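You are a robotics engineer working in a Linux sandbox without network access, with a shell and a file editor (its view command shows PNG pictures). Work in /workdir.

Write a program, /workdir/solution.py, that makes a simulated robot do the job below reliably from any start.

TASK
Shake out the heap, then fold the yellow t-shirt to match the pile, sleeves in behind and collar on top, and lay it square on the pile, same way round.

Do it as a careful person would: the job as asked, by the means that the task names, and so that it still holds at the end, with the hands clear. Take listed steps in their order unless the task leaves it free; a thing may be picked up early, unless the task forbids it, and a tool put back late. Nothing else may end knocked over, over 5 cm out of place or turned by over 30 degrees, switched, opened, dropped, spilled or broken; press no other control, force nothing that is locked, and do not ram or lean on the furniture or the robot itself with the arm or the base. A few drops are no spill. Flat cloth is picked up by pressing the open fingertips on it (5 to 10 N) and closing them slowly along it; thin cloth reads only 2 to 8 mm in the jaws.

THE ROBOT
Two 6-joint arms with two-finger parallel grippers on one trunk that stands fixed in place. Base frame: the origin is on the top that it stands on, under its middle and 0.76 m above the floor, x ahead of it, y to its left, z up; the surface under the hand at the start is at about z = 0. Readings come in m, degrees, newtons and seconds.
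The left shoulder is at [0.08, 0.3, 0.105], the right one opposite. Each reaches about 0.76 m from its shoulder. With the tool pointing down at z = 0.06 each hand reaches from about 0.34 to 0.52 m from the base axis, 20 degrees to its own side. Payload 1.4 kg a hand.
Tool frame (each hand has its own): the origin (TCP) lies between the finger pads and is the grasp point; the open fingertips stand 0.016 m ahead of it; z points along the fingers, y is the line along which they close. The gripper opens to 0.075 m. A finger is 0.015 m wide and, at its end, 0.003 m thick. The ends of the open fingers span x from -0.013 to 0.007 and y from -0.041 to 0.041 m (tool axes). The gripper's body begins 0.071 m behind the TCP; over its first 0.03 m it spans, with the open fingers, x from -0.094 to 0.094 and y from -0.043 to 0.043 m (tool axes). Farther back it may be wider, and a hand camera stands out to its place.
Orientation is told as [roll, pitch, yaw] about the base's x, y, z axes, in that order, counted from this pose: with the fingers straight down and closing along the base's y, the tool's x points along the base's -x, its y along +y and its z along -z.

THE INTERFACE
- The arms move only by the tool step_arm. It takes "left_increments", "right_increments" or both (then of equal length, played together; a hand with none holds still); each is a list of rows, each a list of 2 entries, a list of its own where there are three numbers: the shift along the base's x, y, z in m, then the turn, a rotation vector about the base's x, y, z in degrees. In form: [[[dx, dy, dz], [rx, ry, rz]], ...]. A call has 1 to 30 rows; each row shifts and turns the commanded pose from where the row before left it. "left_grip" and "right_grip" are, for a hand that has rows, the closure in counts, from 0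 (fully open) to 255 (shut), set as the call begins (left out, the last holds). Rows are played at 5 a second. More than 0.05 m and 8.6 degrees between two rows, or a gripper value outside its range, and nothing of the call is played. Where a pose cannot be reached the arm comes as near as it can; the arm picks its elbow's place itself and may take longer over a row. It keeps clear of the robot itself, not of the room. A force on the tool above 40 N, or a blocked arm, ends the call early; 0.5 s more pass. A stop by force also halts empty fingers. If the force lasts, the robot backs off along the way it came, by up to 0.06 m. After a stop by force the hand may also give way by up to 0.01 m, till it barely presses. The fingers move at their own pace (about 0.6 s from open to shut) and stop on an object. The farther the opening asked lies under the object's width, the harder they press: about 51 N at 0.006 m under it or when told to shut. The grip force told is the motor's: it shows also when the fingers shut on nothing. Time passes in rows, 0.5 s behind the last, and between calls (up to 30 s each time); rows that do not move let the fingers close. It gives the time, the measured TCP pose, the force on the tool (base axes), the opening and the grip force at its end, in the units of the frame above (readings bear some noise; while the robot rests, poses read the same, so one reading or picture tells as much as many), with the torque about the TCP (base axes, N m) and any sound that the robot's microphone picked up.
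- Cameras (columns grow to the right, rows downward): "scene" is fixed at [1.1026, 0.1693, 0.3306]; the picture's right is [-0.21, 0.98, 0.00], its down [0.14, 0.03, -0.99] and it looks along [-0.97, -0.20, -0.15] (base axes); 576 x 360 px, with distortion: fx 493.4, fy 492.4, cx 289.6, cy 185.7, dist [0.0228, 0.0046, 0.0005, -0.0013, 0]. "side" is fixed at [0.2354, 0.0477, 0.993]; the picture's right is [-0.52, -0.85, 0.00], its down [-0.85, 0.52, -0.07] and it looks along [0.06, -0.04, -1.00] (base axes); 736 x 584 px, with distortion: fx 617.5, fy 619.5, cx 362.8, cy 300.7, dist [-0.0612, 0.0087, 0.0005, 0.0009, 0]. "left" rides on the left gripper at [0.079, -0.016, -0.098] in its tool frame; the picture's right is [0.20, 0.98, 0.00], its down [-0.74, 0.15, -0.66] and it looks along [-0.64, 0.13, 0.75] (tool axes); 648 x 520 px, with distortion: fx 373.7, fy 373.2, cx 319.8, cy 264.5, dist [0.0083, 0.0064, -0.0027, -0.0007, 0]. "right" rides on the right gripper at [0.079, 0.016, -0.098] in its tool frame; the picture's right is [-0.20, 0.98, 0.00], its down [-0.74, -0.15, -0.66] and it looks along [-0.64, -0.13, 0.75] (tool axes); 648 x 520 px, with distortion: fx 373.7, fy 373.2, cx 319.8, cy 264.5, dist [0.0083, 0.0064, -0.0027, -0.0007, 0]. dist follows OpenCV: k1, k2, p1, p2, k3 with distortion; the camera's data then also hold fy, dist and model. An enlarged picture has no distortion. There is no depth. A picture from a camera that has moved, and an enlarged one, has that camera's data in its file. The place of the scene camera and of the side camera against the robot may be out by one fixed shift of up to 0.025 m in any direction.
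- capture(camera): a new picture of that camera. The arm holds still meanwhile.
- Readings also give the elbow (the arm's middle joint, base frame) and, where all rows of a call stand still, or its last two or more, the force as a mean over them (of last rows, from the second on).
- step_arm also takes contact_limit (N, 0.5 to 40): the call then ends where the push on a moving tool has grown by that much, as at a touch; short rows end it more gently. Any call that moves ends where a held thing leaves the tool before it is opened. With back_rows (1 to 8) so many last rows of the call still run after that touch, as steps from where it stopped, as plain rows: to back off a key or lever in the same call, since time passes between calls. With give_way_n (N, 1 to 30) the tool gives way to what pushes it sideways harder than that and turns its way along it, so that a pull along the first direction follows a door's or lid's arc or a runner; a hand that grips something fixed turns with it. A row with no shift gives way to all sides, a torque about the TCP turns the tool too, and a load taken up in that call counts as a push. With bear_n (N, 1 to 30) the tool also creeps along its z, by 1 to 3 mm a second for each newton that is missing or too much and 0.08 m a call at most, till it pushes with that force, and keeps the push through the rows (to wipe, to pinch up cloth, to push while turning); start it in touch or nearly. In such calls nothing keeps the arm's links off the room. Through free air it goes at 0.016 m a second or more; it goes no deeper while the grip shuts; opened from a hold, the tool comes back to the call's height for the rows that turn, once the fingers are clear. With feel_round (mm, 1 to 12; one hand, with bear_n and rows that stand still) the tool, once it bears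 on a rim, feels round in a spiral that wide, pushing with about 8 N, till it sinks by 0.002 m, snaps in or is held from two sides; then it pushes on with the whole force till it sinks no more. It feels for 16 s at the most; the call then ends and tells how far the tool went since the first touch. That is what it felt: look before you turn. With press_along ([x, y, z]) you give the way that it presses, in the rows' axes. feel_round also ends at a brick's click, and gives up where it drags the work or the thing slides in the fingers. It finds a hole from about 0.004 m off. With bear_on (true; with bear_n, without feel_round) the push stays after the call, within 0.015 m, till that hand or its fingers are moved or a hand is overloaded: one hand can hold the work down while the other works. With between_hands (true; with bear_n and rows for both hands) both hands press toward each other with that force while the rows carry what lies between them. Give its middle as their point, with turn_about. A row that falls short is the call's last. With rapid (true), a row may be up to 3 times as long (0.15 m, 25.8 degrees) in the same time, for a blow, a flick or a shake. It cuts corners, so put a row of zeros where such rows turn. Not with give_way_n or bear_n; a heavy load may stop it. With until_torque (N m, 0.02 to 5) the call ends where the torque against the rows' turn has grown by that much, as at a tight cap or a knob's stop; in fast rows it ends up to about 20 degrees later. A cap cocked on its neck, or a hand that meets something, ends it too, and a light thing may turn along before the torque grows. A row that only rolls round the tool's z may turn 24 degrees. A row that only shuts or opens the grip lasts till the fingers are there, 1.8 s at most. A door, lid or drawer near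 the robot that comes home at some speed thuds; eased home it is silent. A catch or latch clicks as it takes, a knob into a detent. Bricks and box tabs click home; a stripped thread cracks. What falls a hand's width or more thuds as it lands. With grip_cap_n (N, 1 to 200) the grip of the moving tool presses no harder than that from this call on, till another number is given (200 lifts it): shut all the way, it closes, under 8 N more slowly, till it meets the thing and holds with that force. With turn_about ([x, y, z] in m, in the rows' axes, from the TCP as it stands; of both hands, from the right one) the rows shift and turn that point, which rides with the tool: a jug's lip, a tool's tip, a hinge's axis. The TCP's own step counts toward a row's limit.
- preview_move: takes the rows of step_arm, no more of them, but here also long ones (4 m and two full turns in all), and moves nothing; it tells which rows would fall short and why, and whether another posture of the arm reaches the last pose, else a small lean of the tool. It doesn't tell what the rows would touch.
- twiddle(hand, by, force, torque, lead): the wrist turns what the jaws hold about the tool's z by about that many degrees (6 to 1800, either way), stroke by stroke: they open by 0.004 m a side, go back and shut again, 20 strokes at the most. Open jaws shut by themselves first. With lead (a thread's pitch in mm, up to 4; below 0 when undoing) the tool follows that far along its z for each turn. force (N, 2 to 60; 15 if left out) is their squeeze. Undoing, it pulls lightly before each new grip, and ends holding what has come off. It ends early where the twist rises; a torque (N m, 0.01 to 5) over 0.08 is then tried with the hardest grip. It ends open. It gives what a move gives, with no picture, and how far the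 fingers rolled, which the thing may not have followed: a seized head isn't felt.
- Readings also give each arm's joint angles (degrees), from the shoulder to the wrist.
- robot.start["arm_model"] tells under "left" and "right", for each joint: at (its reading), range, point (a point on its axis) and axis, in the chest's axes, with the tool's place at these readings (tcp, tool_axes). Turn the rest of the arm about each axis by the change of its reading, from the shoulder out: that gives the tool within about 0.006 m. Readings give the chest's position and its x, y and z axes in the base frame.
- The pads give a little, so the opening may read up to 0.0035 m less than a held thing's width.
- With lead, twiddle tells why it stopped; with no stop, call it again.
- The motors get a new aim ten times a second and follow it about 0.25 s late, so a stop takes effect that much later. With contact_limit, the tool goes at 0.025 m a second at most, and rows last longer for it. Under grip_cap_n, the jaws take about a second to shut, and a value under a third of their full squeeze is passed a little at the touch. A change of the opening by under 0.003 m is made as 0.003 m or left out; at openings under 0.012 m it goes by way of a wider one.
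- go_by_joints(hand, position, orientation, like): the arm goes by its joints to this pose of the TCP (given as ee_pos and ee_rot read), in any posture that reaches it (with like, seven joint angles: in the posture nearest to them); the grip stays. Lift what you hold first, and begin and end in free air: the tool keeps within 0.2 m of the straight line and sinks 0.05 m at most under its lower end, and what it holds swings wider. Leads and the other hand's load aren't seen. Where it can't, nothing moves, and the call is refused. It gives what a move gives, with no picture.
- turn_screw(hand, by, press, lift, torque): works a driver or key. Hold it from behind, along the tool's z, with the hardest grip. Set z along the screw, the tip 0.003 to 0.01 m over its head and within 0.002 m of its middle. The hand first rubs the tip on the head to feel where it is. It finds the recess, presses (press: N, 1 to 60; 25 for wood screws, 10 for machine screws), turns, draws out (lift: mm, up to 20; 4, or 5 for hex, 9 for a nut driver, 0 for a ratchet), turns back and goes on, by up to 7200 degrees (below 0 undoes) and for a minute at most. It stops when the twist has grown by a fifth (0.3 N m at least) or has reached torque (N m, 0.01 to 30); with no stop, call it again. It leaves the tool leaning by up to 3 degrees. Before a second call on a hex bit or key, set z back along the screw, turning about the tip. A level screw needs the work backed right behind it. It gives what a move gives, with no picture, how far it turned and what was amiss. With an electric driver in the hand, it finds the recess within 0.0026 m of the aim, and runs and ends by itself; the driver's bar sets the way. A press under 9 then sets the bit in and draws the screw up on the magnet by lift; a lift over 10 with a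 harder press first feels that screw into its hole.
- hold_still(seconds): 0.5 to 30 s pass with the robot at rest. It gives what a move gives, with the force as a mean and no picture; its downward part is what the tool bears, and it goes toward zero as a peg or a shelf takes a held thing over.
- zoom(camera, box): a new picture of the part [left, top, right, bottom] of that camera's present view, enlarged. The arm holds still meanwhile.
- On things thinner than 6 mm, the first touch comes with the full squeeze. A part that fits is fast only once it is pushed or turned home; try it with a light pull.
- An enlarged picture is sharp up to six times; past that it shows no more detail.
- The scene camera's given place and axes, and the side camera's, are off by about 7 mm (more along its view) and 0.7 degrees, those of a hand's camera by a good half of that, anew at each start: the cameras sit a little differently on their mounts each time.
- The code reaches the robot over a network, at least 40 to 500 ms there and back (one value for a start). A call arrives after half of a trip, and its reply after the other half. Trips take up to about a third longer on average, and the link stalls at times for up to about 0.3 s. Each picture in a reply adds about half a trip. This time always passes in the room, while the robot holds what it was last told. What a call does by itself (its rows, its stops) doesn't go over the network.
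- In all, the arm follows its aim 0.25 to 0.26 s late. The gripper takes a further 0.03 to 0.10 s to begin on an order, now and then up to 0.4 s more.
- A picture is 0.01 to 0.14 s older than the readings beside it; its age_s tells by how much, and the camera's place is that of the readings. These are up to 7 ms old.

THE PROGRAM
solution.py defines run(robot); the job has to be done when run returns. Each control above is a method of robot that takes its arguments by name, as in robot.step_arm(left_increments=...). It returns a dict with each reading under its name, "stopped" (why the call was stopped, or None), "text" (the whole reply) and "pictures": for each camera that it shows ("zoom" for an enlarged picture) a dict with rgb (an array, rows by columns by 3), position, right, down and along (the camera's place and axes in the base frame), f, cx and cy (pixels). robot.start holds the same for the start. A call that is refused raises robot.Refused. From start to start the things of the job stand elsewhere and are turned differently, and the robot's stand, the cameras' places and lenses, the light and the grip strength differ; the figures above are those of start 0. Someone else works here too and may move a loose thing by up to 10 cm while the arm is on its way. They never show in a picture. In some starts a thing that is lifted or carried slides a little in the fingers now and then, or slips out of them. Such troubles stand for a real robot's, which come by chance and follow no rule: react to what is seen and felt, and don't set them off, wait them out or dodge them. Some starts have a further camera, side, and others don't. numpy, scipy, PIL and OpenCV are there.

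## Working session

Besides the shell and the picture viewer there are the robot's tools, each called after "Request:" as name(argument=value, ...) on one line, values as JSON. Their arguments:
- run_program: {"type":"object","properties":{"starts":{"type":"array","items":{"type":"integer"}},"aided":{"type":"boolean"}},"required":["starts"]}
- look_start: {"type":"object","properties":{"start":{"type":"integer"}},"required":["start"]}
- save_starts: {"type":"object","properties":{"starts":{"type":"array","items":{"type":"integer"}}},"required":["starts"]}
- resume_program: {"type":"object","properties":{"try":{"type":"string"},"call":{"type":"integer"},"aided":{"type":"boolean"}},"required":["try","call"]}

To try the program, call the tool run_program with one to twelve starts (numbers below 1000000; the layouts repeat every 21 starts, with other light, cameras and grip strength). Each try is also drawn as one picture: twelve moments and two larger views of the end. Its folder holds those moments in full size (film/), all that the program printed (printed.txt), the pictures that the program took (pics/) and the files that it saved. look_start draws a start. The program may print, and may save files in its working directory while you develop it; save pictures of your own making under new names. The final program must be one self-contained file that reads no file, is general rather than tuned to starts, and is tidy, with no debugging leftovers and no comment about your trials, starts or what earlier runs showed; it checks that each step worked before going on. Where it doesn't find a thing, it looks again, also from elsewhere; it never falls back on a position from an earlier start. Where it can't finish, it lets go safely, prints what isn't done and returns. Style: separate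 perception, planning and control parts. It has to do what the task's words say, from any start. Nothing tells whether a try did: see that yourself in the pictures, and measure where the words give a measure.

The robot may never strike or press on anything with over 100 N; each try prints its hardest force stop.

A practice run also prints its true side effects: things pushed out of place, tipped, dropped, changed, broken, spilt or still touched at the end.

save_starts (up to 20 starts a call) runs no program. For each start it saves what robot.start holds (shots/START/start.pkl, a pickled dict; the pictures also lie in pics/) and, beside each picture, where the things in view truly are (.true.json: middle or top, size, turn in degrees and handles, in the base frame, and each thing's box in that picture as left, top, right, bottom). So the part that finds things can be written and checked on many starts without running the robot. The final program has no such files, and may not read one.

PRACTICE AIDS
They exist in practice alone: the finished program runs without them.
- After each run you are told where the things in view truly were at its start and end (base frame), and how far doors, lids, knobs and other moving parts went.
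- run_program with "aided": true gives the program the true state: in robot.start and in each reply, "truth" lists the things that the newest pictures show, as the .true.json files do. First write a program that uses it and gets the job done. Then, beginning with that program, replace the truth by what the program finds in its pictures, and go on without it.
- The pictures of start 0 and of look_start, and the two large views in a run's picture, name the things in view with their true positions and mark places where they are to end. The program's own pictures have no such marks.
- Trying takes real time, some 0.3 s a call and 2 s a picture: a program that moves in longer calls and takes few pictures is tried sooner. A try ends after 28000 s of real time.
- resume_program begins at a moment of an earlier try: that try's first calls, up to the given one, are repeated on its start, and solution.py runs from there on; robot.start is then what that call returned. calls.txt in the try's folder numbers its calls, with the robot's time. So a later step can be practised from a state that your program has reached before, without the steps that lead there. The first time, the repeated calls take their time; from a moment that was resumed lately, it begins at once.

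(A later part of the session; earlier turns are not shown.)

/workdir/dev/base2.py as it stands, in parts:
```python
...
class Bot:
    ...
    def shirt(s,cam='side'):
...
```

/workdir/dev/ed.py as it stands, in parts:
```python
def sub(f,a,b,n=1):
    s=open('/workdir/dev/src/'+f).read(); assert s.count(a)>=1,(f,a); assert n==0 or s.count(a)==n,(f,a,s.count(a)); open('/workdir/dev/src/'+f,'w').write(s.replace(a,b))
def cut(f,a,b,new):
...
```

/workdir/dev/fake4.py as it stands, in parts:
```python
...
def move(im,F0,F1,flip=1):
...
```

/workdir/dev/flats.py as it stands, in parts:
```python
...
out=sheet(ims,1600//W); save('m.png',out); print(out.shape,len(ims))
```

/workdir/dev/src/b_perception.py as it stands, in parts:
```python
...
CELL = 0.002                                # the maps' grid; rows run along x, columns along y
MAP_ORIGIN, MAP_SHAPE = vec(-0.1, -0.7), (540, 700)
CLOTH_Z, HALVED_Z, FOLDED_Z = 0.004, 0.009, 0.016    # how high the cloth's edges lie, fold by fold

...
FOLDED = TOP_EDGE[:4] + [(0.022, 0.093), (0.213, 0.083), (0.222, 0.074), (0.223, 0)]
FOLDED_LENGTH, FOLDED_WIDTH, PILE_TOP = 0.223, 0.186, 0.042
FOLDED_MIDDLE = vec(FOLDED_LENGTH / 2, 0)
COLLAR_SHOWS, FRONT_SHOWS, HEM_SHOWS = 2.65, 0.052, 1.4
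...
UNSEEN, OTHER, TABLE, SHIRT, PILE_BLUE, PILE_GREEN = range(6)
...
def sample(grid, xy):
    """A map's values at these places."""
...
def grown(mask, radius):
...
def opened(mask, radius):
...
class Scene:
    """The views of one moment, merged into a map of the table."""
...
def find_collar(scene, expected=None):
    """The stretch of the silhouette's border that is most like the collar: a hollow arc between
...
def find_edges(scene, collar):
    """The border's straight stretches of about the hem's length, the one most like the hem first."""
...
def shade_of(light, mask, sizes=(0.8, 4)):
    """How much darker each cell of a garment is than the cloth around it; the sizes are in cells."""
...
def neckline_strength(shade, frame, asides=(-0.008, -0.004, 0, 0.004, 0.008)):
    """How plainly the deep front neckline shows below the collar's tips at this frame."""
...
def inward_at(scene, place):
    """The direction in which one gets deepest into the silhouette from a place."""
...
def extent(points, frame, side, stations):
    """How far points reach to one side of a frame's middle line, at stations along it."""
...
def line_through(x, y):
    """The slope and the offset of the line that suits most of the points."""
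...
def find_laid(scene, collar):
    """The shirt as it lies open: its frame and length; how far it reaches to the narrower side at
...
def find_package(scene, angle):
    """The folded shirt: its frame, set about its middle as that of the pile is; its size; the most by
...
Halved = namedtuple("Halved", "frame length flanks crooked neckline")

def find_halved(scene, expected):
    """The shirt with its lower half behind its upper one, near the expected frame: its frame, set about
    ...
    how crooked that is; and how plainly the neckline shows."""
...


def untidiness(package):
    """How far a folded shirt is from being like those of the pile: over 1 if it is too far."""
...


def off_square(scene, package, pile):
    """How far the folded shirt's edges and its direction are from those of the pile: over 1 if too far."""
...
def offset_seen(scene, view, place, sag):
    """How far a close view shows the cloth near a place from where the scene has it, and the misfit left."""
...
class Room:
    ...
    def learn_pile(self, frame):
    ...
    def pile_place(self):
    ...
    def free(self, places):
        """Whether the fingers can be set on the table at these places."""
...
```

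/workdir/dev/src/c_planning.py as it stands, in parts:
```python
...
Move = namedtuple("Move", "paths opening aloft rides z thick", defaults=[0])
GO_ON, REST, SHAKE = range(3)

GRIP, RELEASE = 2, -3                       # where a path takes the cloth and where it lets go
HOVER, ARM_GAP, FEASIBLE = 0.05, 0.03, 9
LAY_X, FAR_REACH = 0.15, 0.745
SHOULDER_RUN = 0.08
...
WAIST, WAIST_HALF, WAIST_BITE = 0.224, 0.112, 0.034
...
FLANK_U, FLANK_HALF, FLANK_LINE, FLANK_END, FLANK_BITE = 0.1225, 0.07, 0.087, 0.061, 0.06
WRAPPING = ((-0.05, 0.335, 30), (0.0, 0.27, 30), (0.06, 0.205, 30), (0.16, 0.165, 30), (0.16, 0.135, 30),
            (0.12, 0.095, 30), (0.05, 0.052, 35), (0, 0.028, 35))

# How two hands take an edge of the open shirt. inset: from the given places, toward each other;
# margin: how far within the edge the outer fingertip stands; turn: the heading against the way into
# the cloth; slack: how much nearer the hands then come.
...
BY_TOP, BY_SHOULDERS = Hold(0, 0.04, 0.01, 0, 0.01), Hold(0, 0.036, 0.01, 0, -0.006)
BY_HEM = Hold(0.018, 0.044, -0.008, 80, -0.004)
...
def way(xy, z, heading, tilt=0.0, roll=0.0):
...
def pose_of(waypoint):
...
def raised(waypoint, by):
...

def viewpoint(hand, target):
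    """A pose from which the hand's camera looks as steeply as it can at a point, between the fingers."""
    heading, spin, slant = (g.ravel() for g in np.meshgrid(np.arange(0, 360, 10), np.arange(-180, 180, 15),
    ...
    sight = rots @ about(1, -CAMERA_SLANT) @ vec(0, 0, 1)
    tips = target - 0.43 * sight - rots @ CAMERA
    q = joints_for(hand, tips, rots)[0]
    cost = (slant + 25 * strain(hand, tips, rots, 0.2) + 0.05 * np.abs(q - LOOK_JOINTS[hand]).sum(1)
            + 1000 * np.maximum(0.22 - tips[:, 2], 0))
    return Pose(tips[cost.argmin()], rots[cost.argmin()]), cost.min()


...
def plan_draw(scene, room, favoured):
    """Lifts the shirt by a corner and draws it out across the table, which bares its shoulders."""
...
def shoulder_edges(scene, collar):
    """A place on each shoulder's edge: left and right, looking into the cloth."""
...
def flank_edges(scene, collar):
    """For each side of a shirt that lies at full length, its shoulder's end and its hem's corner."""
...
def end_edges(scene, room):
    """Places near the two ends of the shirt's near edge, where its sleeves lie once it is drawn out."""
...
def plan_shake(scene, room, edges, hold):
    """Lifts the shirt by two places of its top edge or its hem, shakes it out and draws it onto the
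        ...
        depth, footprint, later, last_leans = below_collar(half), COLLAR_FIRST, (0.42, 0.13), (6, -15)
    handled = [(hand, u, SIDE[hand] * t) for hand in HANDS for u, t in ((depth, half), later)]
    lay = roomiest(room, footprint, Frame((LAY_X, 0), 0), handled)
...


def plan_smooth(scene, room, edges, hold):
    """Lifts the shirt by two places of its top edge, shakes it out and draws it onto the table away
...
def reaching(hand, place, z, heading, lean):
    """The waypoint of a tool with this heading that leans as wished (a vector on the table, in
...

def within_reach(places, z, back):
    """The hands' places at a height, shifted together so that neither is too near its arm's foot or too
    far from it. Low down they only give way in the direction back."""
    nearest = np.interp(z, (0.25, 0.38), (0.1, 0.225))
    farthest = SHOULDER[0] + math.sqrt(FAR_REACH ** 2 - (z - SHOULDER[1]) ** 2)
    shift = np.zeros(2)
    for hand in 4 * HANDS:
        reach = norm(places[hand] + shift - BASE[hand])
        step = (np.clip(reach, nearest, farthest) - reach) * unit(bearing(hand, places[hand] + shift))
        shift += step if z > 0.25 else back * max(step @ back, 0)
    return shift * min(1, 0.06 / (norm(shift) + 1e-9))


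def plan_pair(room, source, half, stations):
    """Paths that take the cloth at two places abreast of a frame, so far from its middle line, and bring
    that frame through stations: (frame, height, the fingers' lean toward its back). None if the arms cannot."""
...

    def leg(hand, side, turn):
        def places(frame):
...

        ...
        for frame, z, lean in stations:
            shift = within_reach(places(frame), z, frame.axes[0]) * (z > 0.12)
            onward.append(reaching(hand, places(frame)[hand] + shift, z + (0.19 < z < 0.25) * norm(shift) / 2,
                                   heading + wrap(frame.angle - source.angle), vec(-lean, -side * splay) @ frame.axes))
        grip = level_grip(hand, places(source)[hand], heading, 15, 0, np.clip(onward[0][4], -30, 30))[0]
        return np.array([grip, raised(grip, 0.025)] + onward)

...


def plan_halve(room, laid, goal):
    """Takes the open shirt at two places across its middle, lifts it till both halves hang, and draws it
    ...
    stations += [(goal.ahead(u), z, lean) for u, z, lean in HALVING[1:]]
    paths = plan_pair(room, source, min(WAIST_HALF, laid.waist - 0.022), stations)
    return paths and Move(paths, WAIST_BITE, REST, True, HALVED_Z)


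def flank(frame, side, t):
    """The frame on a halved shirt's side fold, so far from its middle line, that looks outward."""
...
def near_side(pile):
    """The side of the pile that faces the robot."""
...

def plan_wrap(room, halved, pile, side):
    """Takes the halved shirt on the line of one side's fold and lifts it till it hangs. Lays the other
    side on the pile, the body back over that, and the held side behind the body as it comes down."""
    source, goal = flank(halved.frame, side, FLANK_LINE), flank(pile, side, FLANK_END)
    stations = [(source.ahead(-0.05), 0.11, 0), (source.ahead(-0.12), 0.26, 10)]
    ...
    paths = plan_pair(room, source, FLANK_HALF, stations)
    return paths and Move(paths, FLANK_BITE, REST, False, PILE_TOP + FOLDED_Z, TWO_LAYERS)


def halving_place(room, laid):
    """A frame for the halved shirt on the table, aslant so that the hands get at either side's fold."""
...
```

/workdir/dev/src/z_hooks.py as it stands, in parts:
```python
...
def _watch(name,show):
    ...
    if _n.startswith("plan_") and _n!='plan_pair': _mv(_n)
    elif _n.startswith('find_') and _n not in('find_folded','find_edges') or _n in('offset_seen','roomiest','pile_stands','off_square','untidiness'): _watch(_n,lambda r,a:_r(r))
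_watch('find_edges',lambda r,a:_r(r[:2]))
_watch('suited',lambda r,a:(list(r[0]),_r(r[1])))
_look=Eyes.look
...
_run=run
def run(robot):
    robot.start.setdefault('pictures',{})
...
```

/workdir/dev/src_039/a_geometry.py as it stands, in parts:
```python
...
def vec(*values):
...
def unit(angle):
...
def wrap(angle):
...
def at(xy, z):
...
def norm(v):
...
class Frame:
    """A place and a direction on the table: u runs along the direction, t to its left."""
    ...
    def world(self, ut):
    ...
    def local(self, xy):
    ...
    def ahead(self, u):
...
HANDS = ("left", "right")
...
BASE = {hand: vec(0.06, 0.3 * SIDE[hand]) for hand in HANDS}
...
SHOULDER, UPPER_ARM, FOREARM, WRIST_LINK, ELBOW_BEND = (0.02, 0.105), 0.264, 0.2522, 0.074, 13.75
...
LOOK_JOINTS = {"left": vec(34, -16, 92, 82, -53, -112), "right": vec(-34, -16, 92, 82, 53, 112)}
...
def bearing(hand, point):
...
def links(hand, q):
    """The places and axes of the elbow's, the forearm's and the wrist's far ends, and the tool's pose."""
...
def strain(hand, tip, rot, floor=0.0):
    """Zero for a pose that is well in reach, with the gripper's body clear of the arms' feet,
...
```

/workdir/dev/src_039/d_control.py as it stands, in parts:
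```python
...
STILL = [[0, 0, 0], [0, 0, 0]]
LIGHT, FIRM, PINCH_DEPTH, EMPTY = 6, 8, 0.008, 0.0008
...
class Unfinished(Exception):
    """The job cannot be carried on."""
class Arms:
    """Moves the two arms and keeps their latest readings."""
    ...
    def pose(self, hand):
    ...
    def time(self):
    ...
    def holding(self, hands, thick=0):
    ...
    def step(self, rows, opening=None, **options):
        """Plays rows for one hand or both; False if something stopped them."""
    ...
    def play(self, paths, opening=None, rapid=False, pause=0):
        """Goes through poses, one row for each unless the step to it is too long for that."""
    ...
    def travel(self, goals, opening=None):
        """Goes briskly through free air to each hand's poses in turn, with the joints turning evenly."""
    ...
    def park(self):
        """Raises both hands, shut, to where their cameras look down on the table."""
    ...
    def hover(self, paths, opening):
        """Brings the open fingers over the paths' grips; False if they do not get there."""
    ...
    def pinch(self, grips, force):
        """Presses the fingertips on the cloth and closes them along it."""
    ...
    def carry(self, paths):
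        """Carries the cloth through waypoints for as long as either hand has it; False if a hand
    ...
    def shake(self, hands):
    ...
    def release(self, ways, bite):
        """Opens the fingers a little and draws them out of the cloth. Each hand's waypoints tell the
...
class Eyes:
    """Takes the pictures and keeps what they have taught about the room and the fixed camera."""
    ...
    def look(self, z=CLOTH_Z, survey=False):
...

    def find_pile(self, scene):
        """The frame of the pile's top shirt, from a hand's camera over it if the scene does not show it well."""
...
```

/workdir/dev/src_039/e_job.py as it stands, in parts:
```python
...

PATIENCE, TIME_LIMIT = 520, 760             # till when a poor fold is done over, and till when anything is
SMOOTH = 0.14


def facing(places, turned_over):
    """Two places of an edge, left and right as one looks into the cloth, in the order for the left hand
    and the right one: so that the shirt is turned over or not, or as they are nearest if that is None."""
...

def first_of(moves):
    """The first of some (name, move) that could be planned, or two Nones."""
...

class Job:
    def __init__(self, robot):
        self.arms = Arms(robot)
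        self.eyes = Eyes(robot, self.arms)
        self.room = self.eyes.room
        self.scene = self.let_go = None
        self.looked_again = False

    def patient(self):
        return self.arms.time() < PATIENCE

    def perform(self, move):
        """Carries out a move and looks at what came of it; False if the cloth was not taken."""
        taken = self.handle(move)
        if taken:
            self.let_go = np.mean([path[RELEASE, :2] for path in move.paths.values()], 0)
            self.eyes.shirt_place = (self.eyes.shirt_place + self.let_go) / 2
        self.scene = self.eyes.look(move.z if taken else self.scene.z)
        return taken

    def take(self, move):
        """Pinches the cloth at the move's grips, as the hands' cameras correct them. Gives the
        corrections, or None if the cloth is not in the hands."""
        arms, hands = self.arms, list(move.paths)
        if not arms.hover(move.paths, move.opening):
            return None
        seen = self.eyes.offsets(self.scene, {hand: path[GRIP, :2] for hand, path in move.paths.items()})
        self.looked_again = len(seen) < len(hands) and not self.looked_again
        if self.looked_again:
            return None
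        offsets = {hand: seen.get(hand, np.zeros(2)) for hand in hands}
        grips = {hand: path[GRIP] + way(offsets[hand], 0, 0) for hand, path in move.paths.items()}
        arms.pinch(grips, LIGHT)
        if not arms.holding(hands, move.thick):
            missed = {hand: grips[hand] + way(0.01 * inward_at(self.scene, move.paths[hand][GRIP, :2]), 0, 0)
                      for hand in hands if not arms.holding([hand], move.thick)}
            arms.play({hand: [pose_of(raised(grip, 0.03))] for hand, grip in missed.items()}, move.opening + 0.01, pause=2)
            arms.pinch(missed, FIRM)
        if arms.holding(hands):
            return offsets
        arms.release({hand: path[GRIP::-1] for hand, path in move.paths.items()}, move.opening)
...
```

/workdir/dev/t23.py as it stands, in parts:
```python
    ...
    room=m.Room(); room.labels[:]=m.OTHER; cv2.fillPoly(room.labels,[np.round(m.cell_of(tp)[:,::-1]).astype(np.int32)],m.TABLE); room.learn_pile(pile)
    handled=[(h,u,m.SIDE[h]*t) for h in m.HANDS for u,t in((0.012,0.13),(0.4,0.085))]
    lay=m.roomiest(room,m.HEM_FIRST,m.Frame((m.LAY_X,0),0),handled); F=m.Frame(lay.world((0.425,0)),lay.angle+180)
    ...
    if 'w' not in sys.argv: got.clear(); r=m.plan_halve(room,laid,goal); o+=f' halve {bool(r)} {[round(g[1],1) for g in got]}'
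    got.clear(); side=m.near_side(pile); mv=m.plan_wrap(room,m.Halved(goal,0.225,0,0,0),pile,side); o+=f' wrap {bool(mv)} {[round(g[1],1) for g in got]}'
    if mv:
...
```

```bash
cd /workdir/dev; cat > e40b.py <<'E'
from ed import *
# ---- perception
sub(P,"0.004, 0.009, 0.016    #","0.004, 0.009, 0.022    #")
cut(P,"def find_halved(","def untidiness(",'''def find_neck(shade, frame):
    """How far the front neckline lies to the left of a frame's middle line, and how plainly it shows."""
    asides = np.arange(-0.04, 0.041, 0.002)
    strengths = [max(neckline_strength(shade, Frame(frame.world((u, aside)), frame.angle), (0,)) for u in (-0.02, 0, 0.02))
                 for aside in asides]
    return asides[np.argmax(ndimage.gaussian_filter1d(strengths, 1.5))] * (max(strengths) > FRONT_SHOWS), max(strengths)


def find_halved(scene, angle):
    """The shirt with its lower half behind its upper one, lying at about this angle: its frame, set about
    its middle as that of the pile is; its length; how far its crease runs to each side of the collar;
    how crooked that is; and how plainly the neckline shows."""
    frame, lanes = Frame(scene.centre, angle).ahead(-0.12), np.arange(-0.11, 0.111, 0.005)
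    for _ in range(4):
        crease = extent(scene.points, Frame(frame.origin, frame.angle - 90), 1, -lanes)
        slope, offset = line_through(lanes, crease)
        crooked = np.percentile(np.abs(crease - offset - slope * lanes), 90)
        frame = Frame(frame.world((offset - FOLDED_LENGTH, 0)), frame.angle - math.degrees(math.atan(slope)))
        flanks = vec(*(extent(scene.points, frame, side, [FOLDED_LENGTH - 0.018])[0] for side in (1, -1)))
        frame = Frame(frame.world((0, (flanks[0] - flanks[1]) / 2)), frame.angle)
    u, t = frame.local(scene.points).T
    length = FOLDED_LENGTH - u[np.abs(t) < 0.09].min(initial=FOLDED_LENGTH) - CELL
    aside, neckline = find_neck(shade_of(scene.light, scene.shirt), frame)
    return Halved(Frame(frame.world(((FOLDED_LENGTH - length) / 2, aside)), frame.angle), length,
                  flanks.mean() + vec(-aside, aside), crooked, neckline)


def well_halved(halved):
    return (abs(halved.length - FOLDED_LENGTH) < 0.022 and halved.crooked < 0.012
            and halved.flanks.min() > 0.11 and halved.neckline > FRONT_SHOWS)


def overhang(labels, places, outward):
    """How far the shirt reaches beyond these places in a direction; not a number where that is hidden."""
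    steps = np.arange(-0.07, 0.071, CELL)
    probes = places[:, None] + steps[:, None] * outward
    cloth = sample(opened(labels == SHIRT, 1), probes) > 0.5
    hidden = sample(grown(labels == UNSEEN, 4), probes) > 0.5
    last = (cloth * np.arange(len(steps))).max(1)
    beyond = np.arange(len(steps)) - last[:, None]
    unsure = (hidden & (beyond >= 0) & (beyond < 4)).any(1) & (steps[last] < 0.01)
    return np.where(unsure, np.nan, steps[last])


Overhangs = namedtuple("Overhangs", "far near crease collar neck")
STATIONS, LANES = np.linspace(0.04, 0.2, 16), np.linspace(-0.066, 0.066, 12)


def find_overhangs(scene, pile, side):
    """How far the folded shirt's edges lie beyond those of the pile: the far side and the near one, from
    the collar on; the crease and the collar's end, from the far side on; and how far its neck lies
    toward the near side."""
    half = np.interp(STATIONS, *np.array(FOLDED[4:6]).T)
    sides = [overhang(scene.labels, pile.world(np.c_[STATIONS, sign * half]), sign * pile.axes[1]) for sign in (-side, side)]
    ends = [overhang(scene.labels, pile.world([(u, side * t) for t in LANES]), sign * pile.axes[0])
            for u, sign in ((FOLDED_LENGTH, 1), (0.008, -1))]
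    return Overhangs(*sides, *ends, side * find_neck(shade_of(scene.light, scene.labels == SHIRT), pile)[0])


def worst_of(overhangs):
    """How far a folded shirt is from lying as those of the pile do: over 1 if it is too far."""
    edges = np.abs(overhangs.far), overhangs.near, np.abs(overhangs.crease), np.abs(overhangs.collar) - 0.006
    return max(abs(overhangs.neck), *(np.sort(np.nan_to_num(edge))[-2] for edge in edges)) / 0.022


''')
# ---- planning
cut(C,"def within_reach(","def plan_pair(",'''def within_reach(places, z, back):
    """The shift that keeps both hands' places at a height from being too near their arms' feet or too
    far. Low down they only give way in the direction back, and rise so as to draw the cloth no less far."""
    nearest = np.interp(z, (0.25, 0.38), (0.165, 0.225))
    farthest = SHOULDER[0] + math.sqrt(FAR_REACH ** 2 - (z - SHOULDER[1]) ** 2)
    shift = np.zeros(2)
    for hand in 4 * HANDS * int(z > 0.12):
        reach = norm(places[hand] + shift - BASE[hand])
        outward = unit(bearing(hand, places[hand] + shift))
        shift += (np.clip(reach, nearest, farthest) - reach) * outward if z > 0.25 else (
            back * max(reach - farthest, 0) * max(-outward @ back, 0))
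    return at(shift, norm(shift) * np.interp(z, (0.17, 0.2, 0.25, 0.3), (0, 0.5, 0.5, 0)))


''')
sub(C,'''            shift = within_reach(places(frame), z, frame.axes[0]) * (z > 0.12)
            onward.append(reaching(hand, places(frame)[hand] + shift, z + (0.19 < z < 0.25) * norm(shift) / 2,
                                   heading + wrap(frame.angle - source.angle), vec(-lean, -side * splay) @ frame.axes))
''','''            tip = at(places(frame)[hand], z) + within_reach(places(frame), z, frame.axes[0])
            onward.append(reaching(hand, tip[:2], tip[2], heading + wrap(frame.angle - source.angle),
                                   vec(-lean, -side * splay) @ frame.axes))
''')
sub(C,"0.15, 0.745","0.15, 0.757")
sub(C,'''    paths = plan_pair(room, source, min(WAIST_HALF, laid.waist - 0.022), stations)
''','''    halves = np.arange(min(WAIST_HALF, laid.waist - 0.022), 0.06, -0.005)
    half = next((t for t in halves if room.free(source.world([(0, t), (0, -t)])).all()), 0.06)
    paths = plan_pair(room, source, half, stations)
''')
sub(C,"for u, t in ((depth, half), later)]","for u, t in ((depth, half), (WAIST, 0.1), later)]")
sub(C,"def plan_wrap(room, halved, pile, side):","def plan_wrap(room, halved, pile):")
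sub(C,"    source, goal = flank(halved.frame, side, FLANK_LINE), flank(pile, side, FLANK_END)","    source, goal = flank(halved.frame, near_side(pile), FLANK_LINE), flank(pile, near_side(pile), FLANK_END)")
sub(C,"def halving_place(",'''def halves_of(edge):
    """The mean overhang in each half of an edge. The other half's stands in for a hidden one."""
    seen = [half[np.isfinite(half)] for half in np.split(edge, 2)]
    return vec(*(half.mean() if len(half) > 1 else np.concatenate(seen + [[0]]).mean() for half in seen))


def corrected(aim, overhangs):
    """The aim for laying the shirt once more, after it came down with these overhangs. An aim is three
    shifts (along the pile, toward the near side): of the whole way down, and of its upper part alone
    for the hand at the collar's end and for the one at the crease."""
    far_ahead, near_ahead = (2 * halves_of(overhangs.crease) - halves_of(overhangs.collar)) / 3
    whole = vec(-near_ahead, -overhangs.neck)
    across = 2 * (halves_of(overhangs.far) - whole[1])
    across = across.mean() + np.clip(across - across.mean(), -0.012, 0.012)
    change = np.vstack([whole, np.c_[[2 * (near_ahead - far_ahead)] * 2, across]])
    return np.clip(aim + AIM_GAIN * change, -AIM_LIMITS, AIM_LIMITS)


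def aimed(paths, pile, aim):
    """The hands' way down onto the pile, shifted by an aim."""
    axes, shifted = pile.axes * [[1], [near_side(pile)]], {}
    for hand, path in paths.items():
        upper = np.interp(path[:, 2] - PILE_TOP, (0.06, 0.13), (0, 1))[:, None]
        own = aim[2 if pile.local(path[-1, :2])[0] > FLANK_U else 1]
        shifted[hand] = np.c_[path[:, :2] + (aim[0] + upper * own) @ axes, path[:, 2:]]
    for left, right in zip(shifted["left"], shifted["right"]):
        shift = within_reach({"left": left[:2], "right": right[:2]}, left[2], axes[1])
        left[:3] += shift
        right[:3] += shift
    return shifted


def parted(paths):
    """The hands' paths up to the end of their highest stretch, and from there on."""
    heights = next(iter(paths.values()))[:, 2]
    top = np.flatnonzero(heights > heights.max() - 0.001)[-1]
    return ({hand: path[part] for hand, path in paths.items()} for part in (slice(top + 1), slice(top, None)))


def backward(paths):
    return {hand: path[-2::-1] for hand, path in paths.items()}


def halving_place(''')
sub(C,"\n# How two hands take","AIM_GAIN, AIM_LIMITS = 0.7, np.array([(0.035, 0.025), (0.03, 0.06), (0.03, 0.06)])\n\n# How two hands take")
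sub(C,"(0, 0.028, 35))\n\nAIM_GAIN","(0, 0.028, 35))\nAIM_GAIN") if "(0, 0.028, 35))\n\nAIM_GAIN" in open('/workdir/dev/src/'+C).read() else None
# ---- control
cut(D,"    def find_pile(self, scene):",None,'''    def glance(self, z):
        """What the fixed camera shows past the arms as they stand."""
        return Scene([self.view(camera) for camera in self.fixed], self.shirt_place, z)

    def peer(self, target, distance):
        """The table round a point, as a hand's camera sees it from above and from so far."""
        poses = {hand: viewpoint(hand, target, distance) for hand in HANDS}
        hand = min(HANDS, key=lambda hand: poses[hand][1])
        self.arms.travel({hand: [poses[hand][0]]}, 0.075)
        views = [self.view(hand)]
        self.arms.step({hand: [STILL] * 3}, 0.0)
        views.append(self.view(hand))
        self.arms.park()
        return Scene(views, self.shirt_place)

    def pile_sightings(self, scene):
        """Ever more laborious looks at the pile: from the fixed camera, also with the arms swung out of
        its way, and then from a hand's camera, first from afar and then from close by."""
        views = scene.views[:len(self.fixed)]
        pile = find_pile(Scene(views, self.shirt_place))
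        yield pile
        if pile is not None:
            hand = min(HANDS, key=lambda hand: norm(pile.frame.origin - BASE[hand]))
            self.arms.travel({hand: [links(hand, LOOK_JOINTS[hand] * (-0.4, 1, 1, 1, 1, 1))[-1]]})
            yield find_pile(Scene(views + self.glance(CLOTH_Z).views, self.shirt_place))
            self.arms.park()
        for place in [self.room.pile_place()] + [Frame((0.1, 0), angle).world((0.45, 0)) for angle in (40, -40, 0)]:
            pile = None if place is None else find_pile(self.peer(at(place, PILE_TOP), 0.43))
            if pile is not None:
                yield find_pile(self.peer(at(pile.frame.world(FOLDED_MIDDLE), PILE_TOP), 0.24))
                yield pile

    def find_pile(self, scene):
        """The frame of the pile's top shirt."""
        for pile in self.pile_sightings(scene):
            if pile is not None and pile.sure and pile.seen > 0.6 and pile.misfit < 0.005:
                self.room.learn_pile(pile.frame)
                return pile.frame
        raise Unfinished("the pile is not to be seen")

    def offsets(self, scene, places):
        """Where each hovering hand's camera finds the cloth, from where the scene has it, or None if
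        the cloth there does not look as it did. What a wrong height may feign is left out."""
        offsets, misfits = {}, []
        for hand, place in places.items():
            view = self.view(hand)
            offset, misfit = offset_seen(scene, view, place, np.interp(norm(place - BASE[hand]), (0.4, 0.6), (0.002, 0.009)))
            sight = (place - view.position[:2]) / view.position[2]
            feigned = np.clip(offset @ sight / (1 + sight @ sight), -0.012, 0.012) * sight
            offsets[hand] = offset - feigned if misfit < 0.0085 else np.zeros(2)
            misfits.append(misfit if norm(offset) < 0.048 else 1)
        if min(misfits) > 0.007 or max(misfits) > 0.0095:
            return None
        if scene.views[0].name == "side" and scene.z == CLOTH_Z:
            self.shift = self.shift + 0.4 * np.clip(np.mean(list(offsets.values()), 0), -0.02, 0.02)
        return offsets
''')
sub(C,'''def viewpoint(hand, target):
    """A pose from which the hand's camera looks as steeply as it can at a point, between the fingers."""''','''def viewpoint(hand, target, distance):
    """A pose from which the hand's camera looks as steeply as it can at a point, between the fingers."""''')
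sub(C,"target - 0.43 * sight","target - distance * sight")
sub(C,"strain(hand, tips, rots, 0.2)","strain(hand, tips, rots, 0.11)")
sub(C,"np.maximum(0.22 - tips[:, 2], 0)","np.maximum(0.11 - tips[:, 2], 0)")
# ---- job
cut(J,"PATIENCE, TIME_LIMIT","def facing(",'''PATIENCE, TIME_LIMIT = 520, 760             # till when a poor fold is done over, and till when anything is
SMOOTH = 0.14
LAY_BARS = (0.55, 0.65, 0.75, 0.85, 0.95, 1.1)   # how square the shirt must lie to be let go, try by try


''')
cut(J,"def first_of(","def run(robot)",'''class Job:
    def __init__(self, robot):
        self.arms = Arms(robot)
        self.eyes = Eyes(robot, self.arms)
        self.room = self.eyes.room
        self.history = ["heap"]
        self.scene = self.let_go = self.halving_goal = self.pile = None
        self.looked_again = False

    def patient(self):
        return self.arms.time() < PATIENCE

    def take(self, move):
        """Pinches the cloth at the move's grips, as the hands' cameras correct them. Gives the paths on
        which to carry it, or None if it is not in the hands."""
        arms, hands = self.arms, list(move.paths)
        if not arms.hover(move.paths, move.opening):
            return None
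        offsets = self.eyes.offsets(self.scene, {hand: path[GRIP, :2] for hand, path in move.paths.items()})
        self.looked_again = offsets is None and not self.looked_again
        if self.looked_again:
            return None
        offsets = offsets or {hand: np.zeros(2) for hand in hands}
        grips = {hand: path[GRIP] + way(offsets[hand], 0, 0) for hand, path in move.paths.items()}
        arms.pinch(grips, LIGHT)
        if not arms.holding(hands, move.thick):
            missed = {hand: grips[hand] + way(0.01 * inward_at(self.scene, move.paths[hand][GRIP, :2]), 0, 0)
                      for hand in hands if not arms.holding([hand], move.thick)}
            arms.play({hand: [pose_of(raised(grip, 0.03))] for hand, grip in missed.items()}, move.opening + 0.01, pause=2)
            arms.pinch(missed, FIRM)
        if not arms.holding(hands):
            arms.release({hand: path[GRIP::-1] for hand, path in move.paths.items()}, move.opening)
            return None
        sags = {hand: np.clip(arms.pose(hand).tip[2] - grip[2] - 0.006, -0.005, 0.01) for hand, grip in grips.items()}
        return {hand: path[GRIP + 1:RELEASE + 1] + move.rides * way(offsets[hand], sags[hand], 0)
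                for hand, path in move.paths.items()}

    def lay_square(self, down):
        """Lays the hanging shirt on the pile, and lifts it and lays it again till it lies square. False
        if it does not, with the hands up again."""
        aim = np.zeros((3, 2))
        for bar in LAY_BARS:
            paths = aimed(down, self.pile, aim)
            held = self.arms.carry(paths)
            overhangs = find_overhangs(self.eyes.glance(PILE_TOP + FOLDED_Z), self.pile, near_side(self.pile))
            if worst_of(overhangs) < bar and held or bar == LAY_BARS[-1] and not self.patient():
                return True
            if not self.arms.carry(backward(paths)):
                break
            aim = corrected(aim, overhangs)
        return False

    def perform(self, name, move):
        """Carries out a move and looks at what came of it; False if the cloth was not taken."""
        arms, paths = self.arms, self.take(move)
        if paths is None:
            self.scene = self.eyes.look(self.scene.z)
            return False
        up, down = parted(paths)
        exits, z = {hand: path[RELEASE:] for hand, path in move.paths.items()}, move.z
        if move.aloft == GO_ON:
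            arms.carry(paths)
        elif move.aloft != AIM:
            if arms.carry(up) and move.aloft == SHAKE:
                arms.shake(list(paths))
            arms.carry(down)
        elif not (arms.carry(up) and self.lay_square(down)):
            arms.carry(backward(up))
            exits, z = {hand: path[GRIP::-1] for hand, path in move.paths.items()}, HALVED_Z
        arms.release(exits, move.opening)
        self.history.append(name)
        self.let_go = np.mean([path[0, :2] for path in exits.values()], 0)
        self.eyes.shirt_place = (self.eyes.shirt_place + self.let_go) / 2
        self.scene = self.eyes.look(z)
        return True

    def spreading_moves(self, collar):
        """The moves that may get the shirt flatter, most promising first, each with its name."""
        scene, room, history = self.scene, self.room, self.history
        collar_shows = collar.merit > COLLAR_SHOWS and history[-1] != "heap"
        back_up = collar.front < FRONT_SHOWS if collar_shows else None
        collar_far = collar_shows and abs(wrap(collar.frame.angle - 180)) < 70
        edges = find_edges(scene, collar) if scene.area > 0.075 else []
        if history[-1] == "draw":
            yield "ends", plan_shake(scene, room, end_edges(scene, room), BY_TOP)
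        if collar_far and not back_up and history[-2:] != ["smooth"] * 2:
            yield "smooth", plan_smooth(scene, room, facing(shoulder_edges(scene, collar), None), BY_SHOULDERS)
        if edges and edges[0].merit > HEM_SHOWS and history[-2:] != ["hem"] * 2:
            yield "hem", plan_shake(scene, room, facing(edges[0].ends, back_up), BY_HEM)
            if back_up:
                for side in flank_edges(scene, collar):
                    yield "flank", plan_shake(scene, room, facing(side, None), BY_HEM)
        if collar_shows and "shoulders" not in history[-2:]:
            yield "shoulders", plan_shake(scene, room, facing(shoulder_edges(scene, collar), None), BY_TOP)
        if "edge" not in history[-2:]:
            for edge in edges[:2]:
                yield "edge", plan_shake(scene, room, facing(edge.ends, None), BY_HEM)

    def lies_open(self, collar):
        """The shirt as it lies, if it is shaken out, front up and smooth enough to fold; else None."""
        if self.history[-1] == "heap" or collar.merit < COLLAR_SHOWS or collar.front < FRONT_SHOWS:
            return None
        laid = find_laid(self.scene, collar)
        smooth = laid.rumpled < min(SMOOTH + 0.03 * self.history[-4:].count("smooth"), 0.25)
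        return laid if smooth and laid.whole > 0.94 and laid.length > 0.37 and laid.waist > 0.105 else None

    def moves(self):
        """The moves that may bring the job on from how the shirt lies, best first, each with its name."""
        scene, room, last = self.scene, self.room, self.history[-1]
        if last == "halve":
            halved = find_halved(scene, self.halving_goal.angle)
            if well_halved(halved) or not self.patient():
                self.pile = self.eyes.find_pile(scene)
                yield "wrap", plan_wrap(room, halved, self.pile)
        elif last != "wrap":
            collar = find_collar(scene, self.let_go if last == "smooth" else None)
            laid = self.lies_open(collar)
            if laid:
                self.halving_goal = halving_place(room, laid)
                yield "halve", plan_halve(room, laid, self.halving_goal)
            yield from self.spreading_moves(collar)
        yield "draw", plan_draw(scene, room, vec(*{"heap": (0, 0), "draw": (-4, 5)}.get(last, (-4, -5))))

    def done(self):
        """Whether the shirt lies neatly folded and square on the pile."""
        if self.history[-1] != "wrap" or self.scene.z < PILE_TOP:
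            return False
        package = find_package(self.scene, self.pile.angle)
        return untidiness(package) < 1 and off_square(self.scene, package, self.pile) < 1

    def do(self):
        self.scene, misses = self.eyes.look(survey=True), 0
        while not self.done():
            if self.arms.time() > (PATIENCE if self.history[-1] == "wrap" else TIME_LIMIT):
                raise Unfinished("the t-shirt does not lie neatly on the pile")
            moves = (option for option in self.moves() if option[1])
            choice = next(itertools.islice(moves, misses // 2, None), None)
            if choice is None and not misses:
                raise Unfinished("the hands cannot get at the t-shirt")
            misses = 0 if choice is None or self.perform(*choice) else misses + 1


''')
sub(C,"GO_ON, REST, SHAKE = range(3)","GO_ON, REST, SHAKE, AIM = range(4)")
sub(C,"Move(paths, FLANK_BITE, REST, False","Move(paths, FLANK_BITE, AIM, False")
sub(Z,"'pile_stands','off_square','untidiness')","'pile_stands','off_square','untidiness','worst_of','corrected')")
sub(Z,"not in('find_folded','find_edges')","not in('find_folded','find_edges','find_neck','find_overhangs')")
sub(Z,"_watch('suited'","_watch('find_overhangs',lambda r,a:[np.nan_to_num(np.round(np.array(x)*1000),nan=99).astype(int).tolist() for x in r])\n_watch('suited'")
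E
python3 e40b.py && python3 build.py && sed -i 's/m.plan_wrap(room,m.Halved(goal,0.225,0,0,0),pile,side)/m.plan_wrap(room,m.Halved(goal,0.225,0,0,0),pile)/; s/for u,t in((0.012,0.13),(0.4,0.085))/for u,t in((0.012,0.13),(0.224,0.1),(0.4,0.085))/' t23.py && (python3 t23.py '*range(21)' | sed 's/np.float64//g' | cut -c1-210; python3 flats.py 039,037,036 160); rm -f log.txt; sed -n 18,45p src/c_planning.py
```

```text
0 pile ([0.313,-0.337],46.0) goal ([0.346,-0.025],143.0) halve True [(0.1)] wrap True [(0.5)] dmax 0.160 | 0: 0.98 ((0.73),(1.0)) | 21: 0.73 ((0.77),(1.0)) | 40404: 0.68 ((0.56),(0.51)) | 999999: 1.0 ((0.72),(1
1 pile ([0.344,-0.373],52.0) goal ([0.332,-0.07],146.0) halve True [(0.2)] wrap True [(0.8)] dmax 0.146 | 1: 0.52 ((0.41),(0.38)) | 22: 0.83 ((0.72),(1.0))
2 pile ([0.339,0.272],170.0) goal ([0.356,-0.035],143.0) halve True [(0.7)] wrap True [(0.3)] dmax 0.160 | 2: 1.0 ((0.31),(0.41)) | 23: 1.0 ((0.52),(0.92))
3 pile ([0.418,-0.363],31.0) goal ([0.346,-0.035],143.0) halve True [(0.1)] wrap True [(0.7)] dmax 0.083 | 3: 0.92 ((0.74),(1.0)) | 24: 0.59 ((0.38),(0.05)) | 654321: 0.59 ((0.46),(0.41))
4 pile ([0.324,0.264],-157.0) goal ([0.36,-0.01],140.0) halve True [(0.6)] wrap True [(0.6)] dmax 0.160 | 4: 1.0 ((0.51),(0.67)) | 25: 1.0 ((0.53),(0.69))
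5 pile ([0.299,0.301],-160.0) goal ([0.36,0.0],140.0) halve True [(0.3)] wrap True [(1.5)] dmax 0.160 | 5: 1.0 ((0.6),(0.77)) | 26: 1.0 ((0.77),(1.0))
6 pile ([0.307,0.287],-178.0) goal ([0.36,-0.01],140.0) halve True [(0.4)] wrap True [(11.3),(10.4),(5.4)] dmax 0.160 | 6: 0.93 ((0.23),(0.33)) | 27: 1.0 ((0.3),(0.0))
7 pile ([0.342,-0.329],38.0) goal ([0.346,-0.035],143.0) halve True [(0.1)] wrap True [(0.3)] dmax 0.160 | 7: 0.68 ((0.74),(1.0)) | 28: 0.83 ((0.7),(0.69))
8 pile ([0.713,-0.03],79.0) goal ([0.36,0.0],140.0) halve True [(0.1)] wrap True [(0.6)] dmax 0.121 | 8: 1.0 ((0.62),(0.97)) | 29: 1.0 ((0.67),(1.0))
9 pile ([0.35,0.301],-162.0) goal ([0.36,0.0],140.0) halve True [(0.4)] wrap True [(0.6)] dmax 0.152 | 9: 0.06 ((0.0),(0.0)) | 30: 1.0 ((0.74),(1.0))
10 pile ([0.356,0.271],-170.0) goal ([0.36,-0.02],140.0) halve True [(0.5)] wrap True [(0.5)] dmax 0.160 | 10: 1.0 ((0.7),(1.0)) | 31: 1.0 ((0.59),(0.82))
11 pile ([0.325,-0.281],59.0) goal ([0.33,0.01],140.0) halve True [(0.1)] wrap True [(0.3)] dmax 0.160 | 11: 1.0 ((0.8),(1.0)) | 32: 1.0 ((0.79),(1.0))
12 pile ([0.325,-0.364],76.0) goal ([0.326,-0.055],143.0) halve True [(0.1)] wrap True [(0.3)] dmax 0.160 | 12: 0.58 ((0.74),(1.0)) | 33: 0.59 ((0.73),(1.0)) | 500001: 0.69 ((0.8),(1.0))
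13 pile ([0.309,-0.342],41.0) goal ([0.326,-0.045],143.0) halve True [(0.1)] wrap True [(0.4)] dmax 0.160 | 13: 0.71 ((0.75),(1.0)) | 34: 1.0 ((0.72),(1.0)) | 1000: 0.96 ((0.73),(1.0))
14 pile ([0.75,0.02],79.0) goal ([0.36,0.0],140.0) halve True [(0.1)] wrap True [(0.9)] dmax 0.104 | 14: 0.78 ((0.45),(0.49)) | 35: 0.84 ((0.48),(0.49)) | 2345: 1.0 ((0.62),(1.0)) | 77777: 0.98 ((0.63),(0.92))
15 pile ([0.319,0.272],165.0) goal ([0.364,-0.015],137.0) halve True [(1.0)] wrap True [(1.9)] dmax 0.160 | 15: 1.0 ((0.73),(1.0)) | 36: 1.0 ((0.39),(0.51))
16 pile ([0.427,-0.306],65.0) goal ([0.36,0.0],140.0) halve True [(0.1)] wrap True [(1.3)] dmax 0.160 | 16: 0.7 ((0.57),(0.69)) | 37: 0.89 ((0.63),(0.69))
17 pile ([0.359,-0.322],59.0) goal ([0.36,-0.01],140.0) halve True [(0.1)] wrap True [(0.2)] dmax 0.160 | 17: 1.0 ((0.69),(1.0)) | 38: 1.0 ((0.72),(1.0))
18 pile ([0.426,-0.307],36.0) goal ([0.36,0.0],140.0) halve True [(0.1)] wrap True [(0.4)] dmax 0.128 | 18: 0.84 ((0.61),(0.72)) | 39: 1.0 ((0.75),(1.0)) | 123456: 1.0 ((0.75),(1.0))
19 pile ([0.338,0.268],175.0) goal ([0.356,-0.035],143.0) halve True [(0.6)] wrap True [(0.3)] dmax 0.160 | 19: 1.0 ((0.53),(0.9))
20 pile ([0.325,-0.264],44.0) goal ([0.32,0.02],140.0) halve True [(0.1)] wrap True [(0.3)] dmax 0.160 | 20: 1.0 ((0.7),(1.0))
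(800, 1600, 3) 47
SHOULDER_RUN = 0.08
ASLANT, SPLAY = 40, 30
TWO_LAYERS = 0.003

# Halving: where the hands take the shirt, and their way down as (u, z, lean).
WAIST, WAIST_HALF, WAIST_BITE = 0.224, 0.112, 0.034
HALVING = ((-0.06, 0.24, 5), (-0.04, 0.205, 10), (0.06, 0.16, 15), (0.15, 0.08, 20), (0.195, 0.035, 25), (0.212, 0.014, 25))

# Wrapping: where the hands take the halved shirt and leave it, and their way down as
# (distance across the pile from where they leave it, height over the pile, lean).
FLANK_U, FLANK_HALF, FLANK_LINE, FLANK_END, FLANK_BITE = 0.1225, 0.07, 0.087, 0.061, 0.06
WRAPPING = ((-0.05, 0.335, 30), (0.0, 0.27, 30), (0.06, 0.205, 30), (0.16, 0.165, 30), (0.16, 0.135, 30),
            (0.12, 0.095, 30), (0.05, 0.052, 35), (0, 0.028, 35))
AIM_GAIN, AIM_LIMITS = 0.7, np.array([(0.035, 0.025), (0.03, 0.06), (0.03, 0.06)])

# How two hands take an edge of the open shirt. inset: from the given places, toward each other;
# margin: how far within the edge the outer fingertip stands; turn: the heading against the way into
# the cloth; slack: how much nearer the hands then come.
Hold = namedtuple("Hold", "inset opening margin turn slack")
BY_TOP, BY_SHOULDERS = Hold(0, 0.04, 0.01, 0, 0.01), Hold(0, 0.036, 0.01, 0, -0.006)
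BY_HEM = Hold(0.018, 0.044, -0.008, 80, -0.004)

COLLAR_FIRST = BODY_FILLING[::3] * (1, 1.2)   # the room that the open shirt needs, from its near edge
HEM_FIRST = (SHIRT_LENGTH, 0) - COLLAR_FIRST


def way(xy, z, heading, tilt=0.0, roll=0.0):
    return vec(xy[0], xy[1], z, heading, tilt, roll)
```

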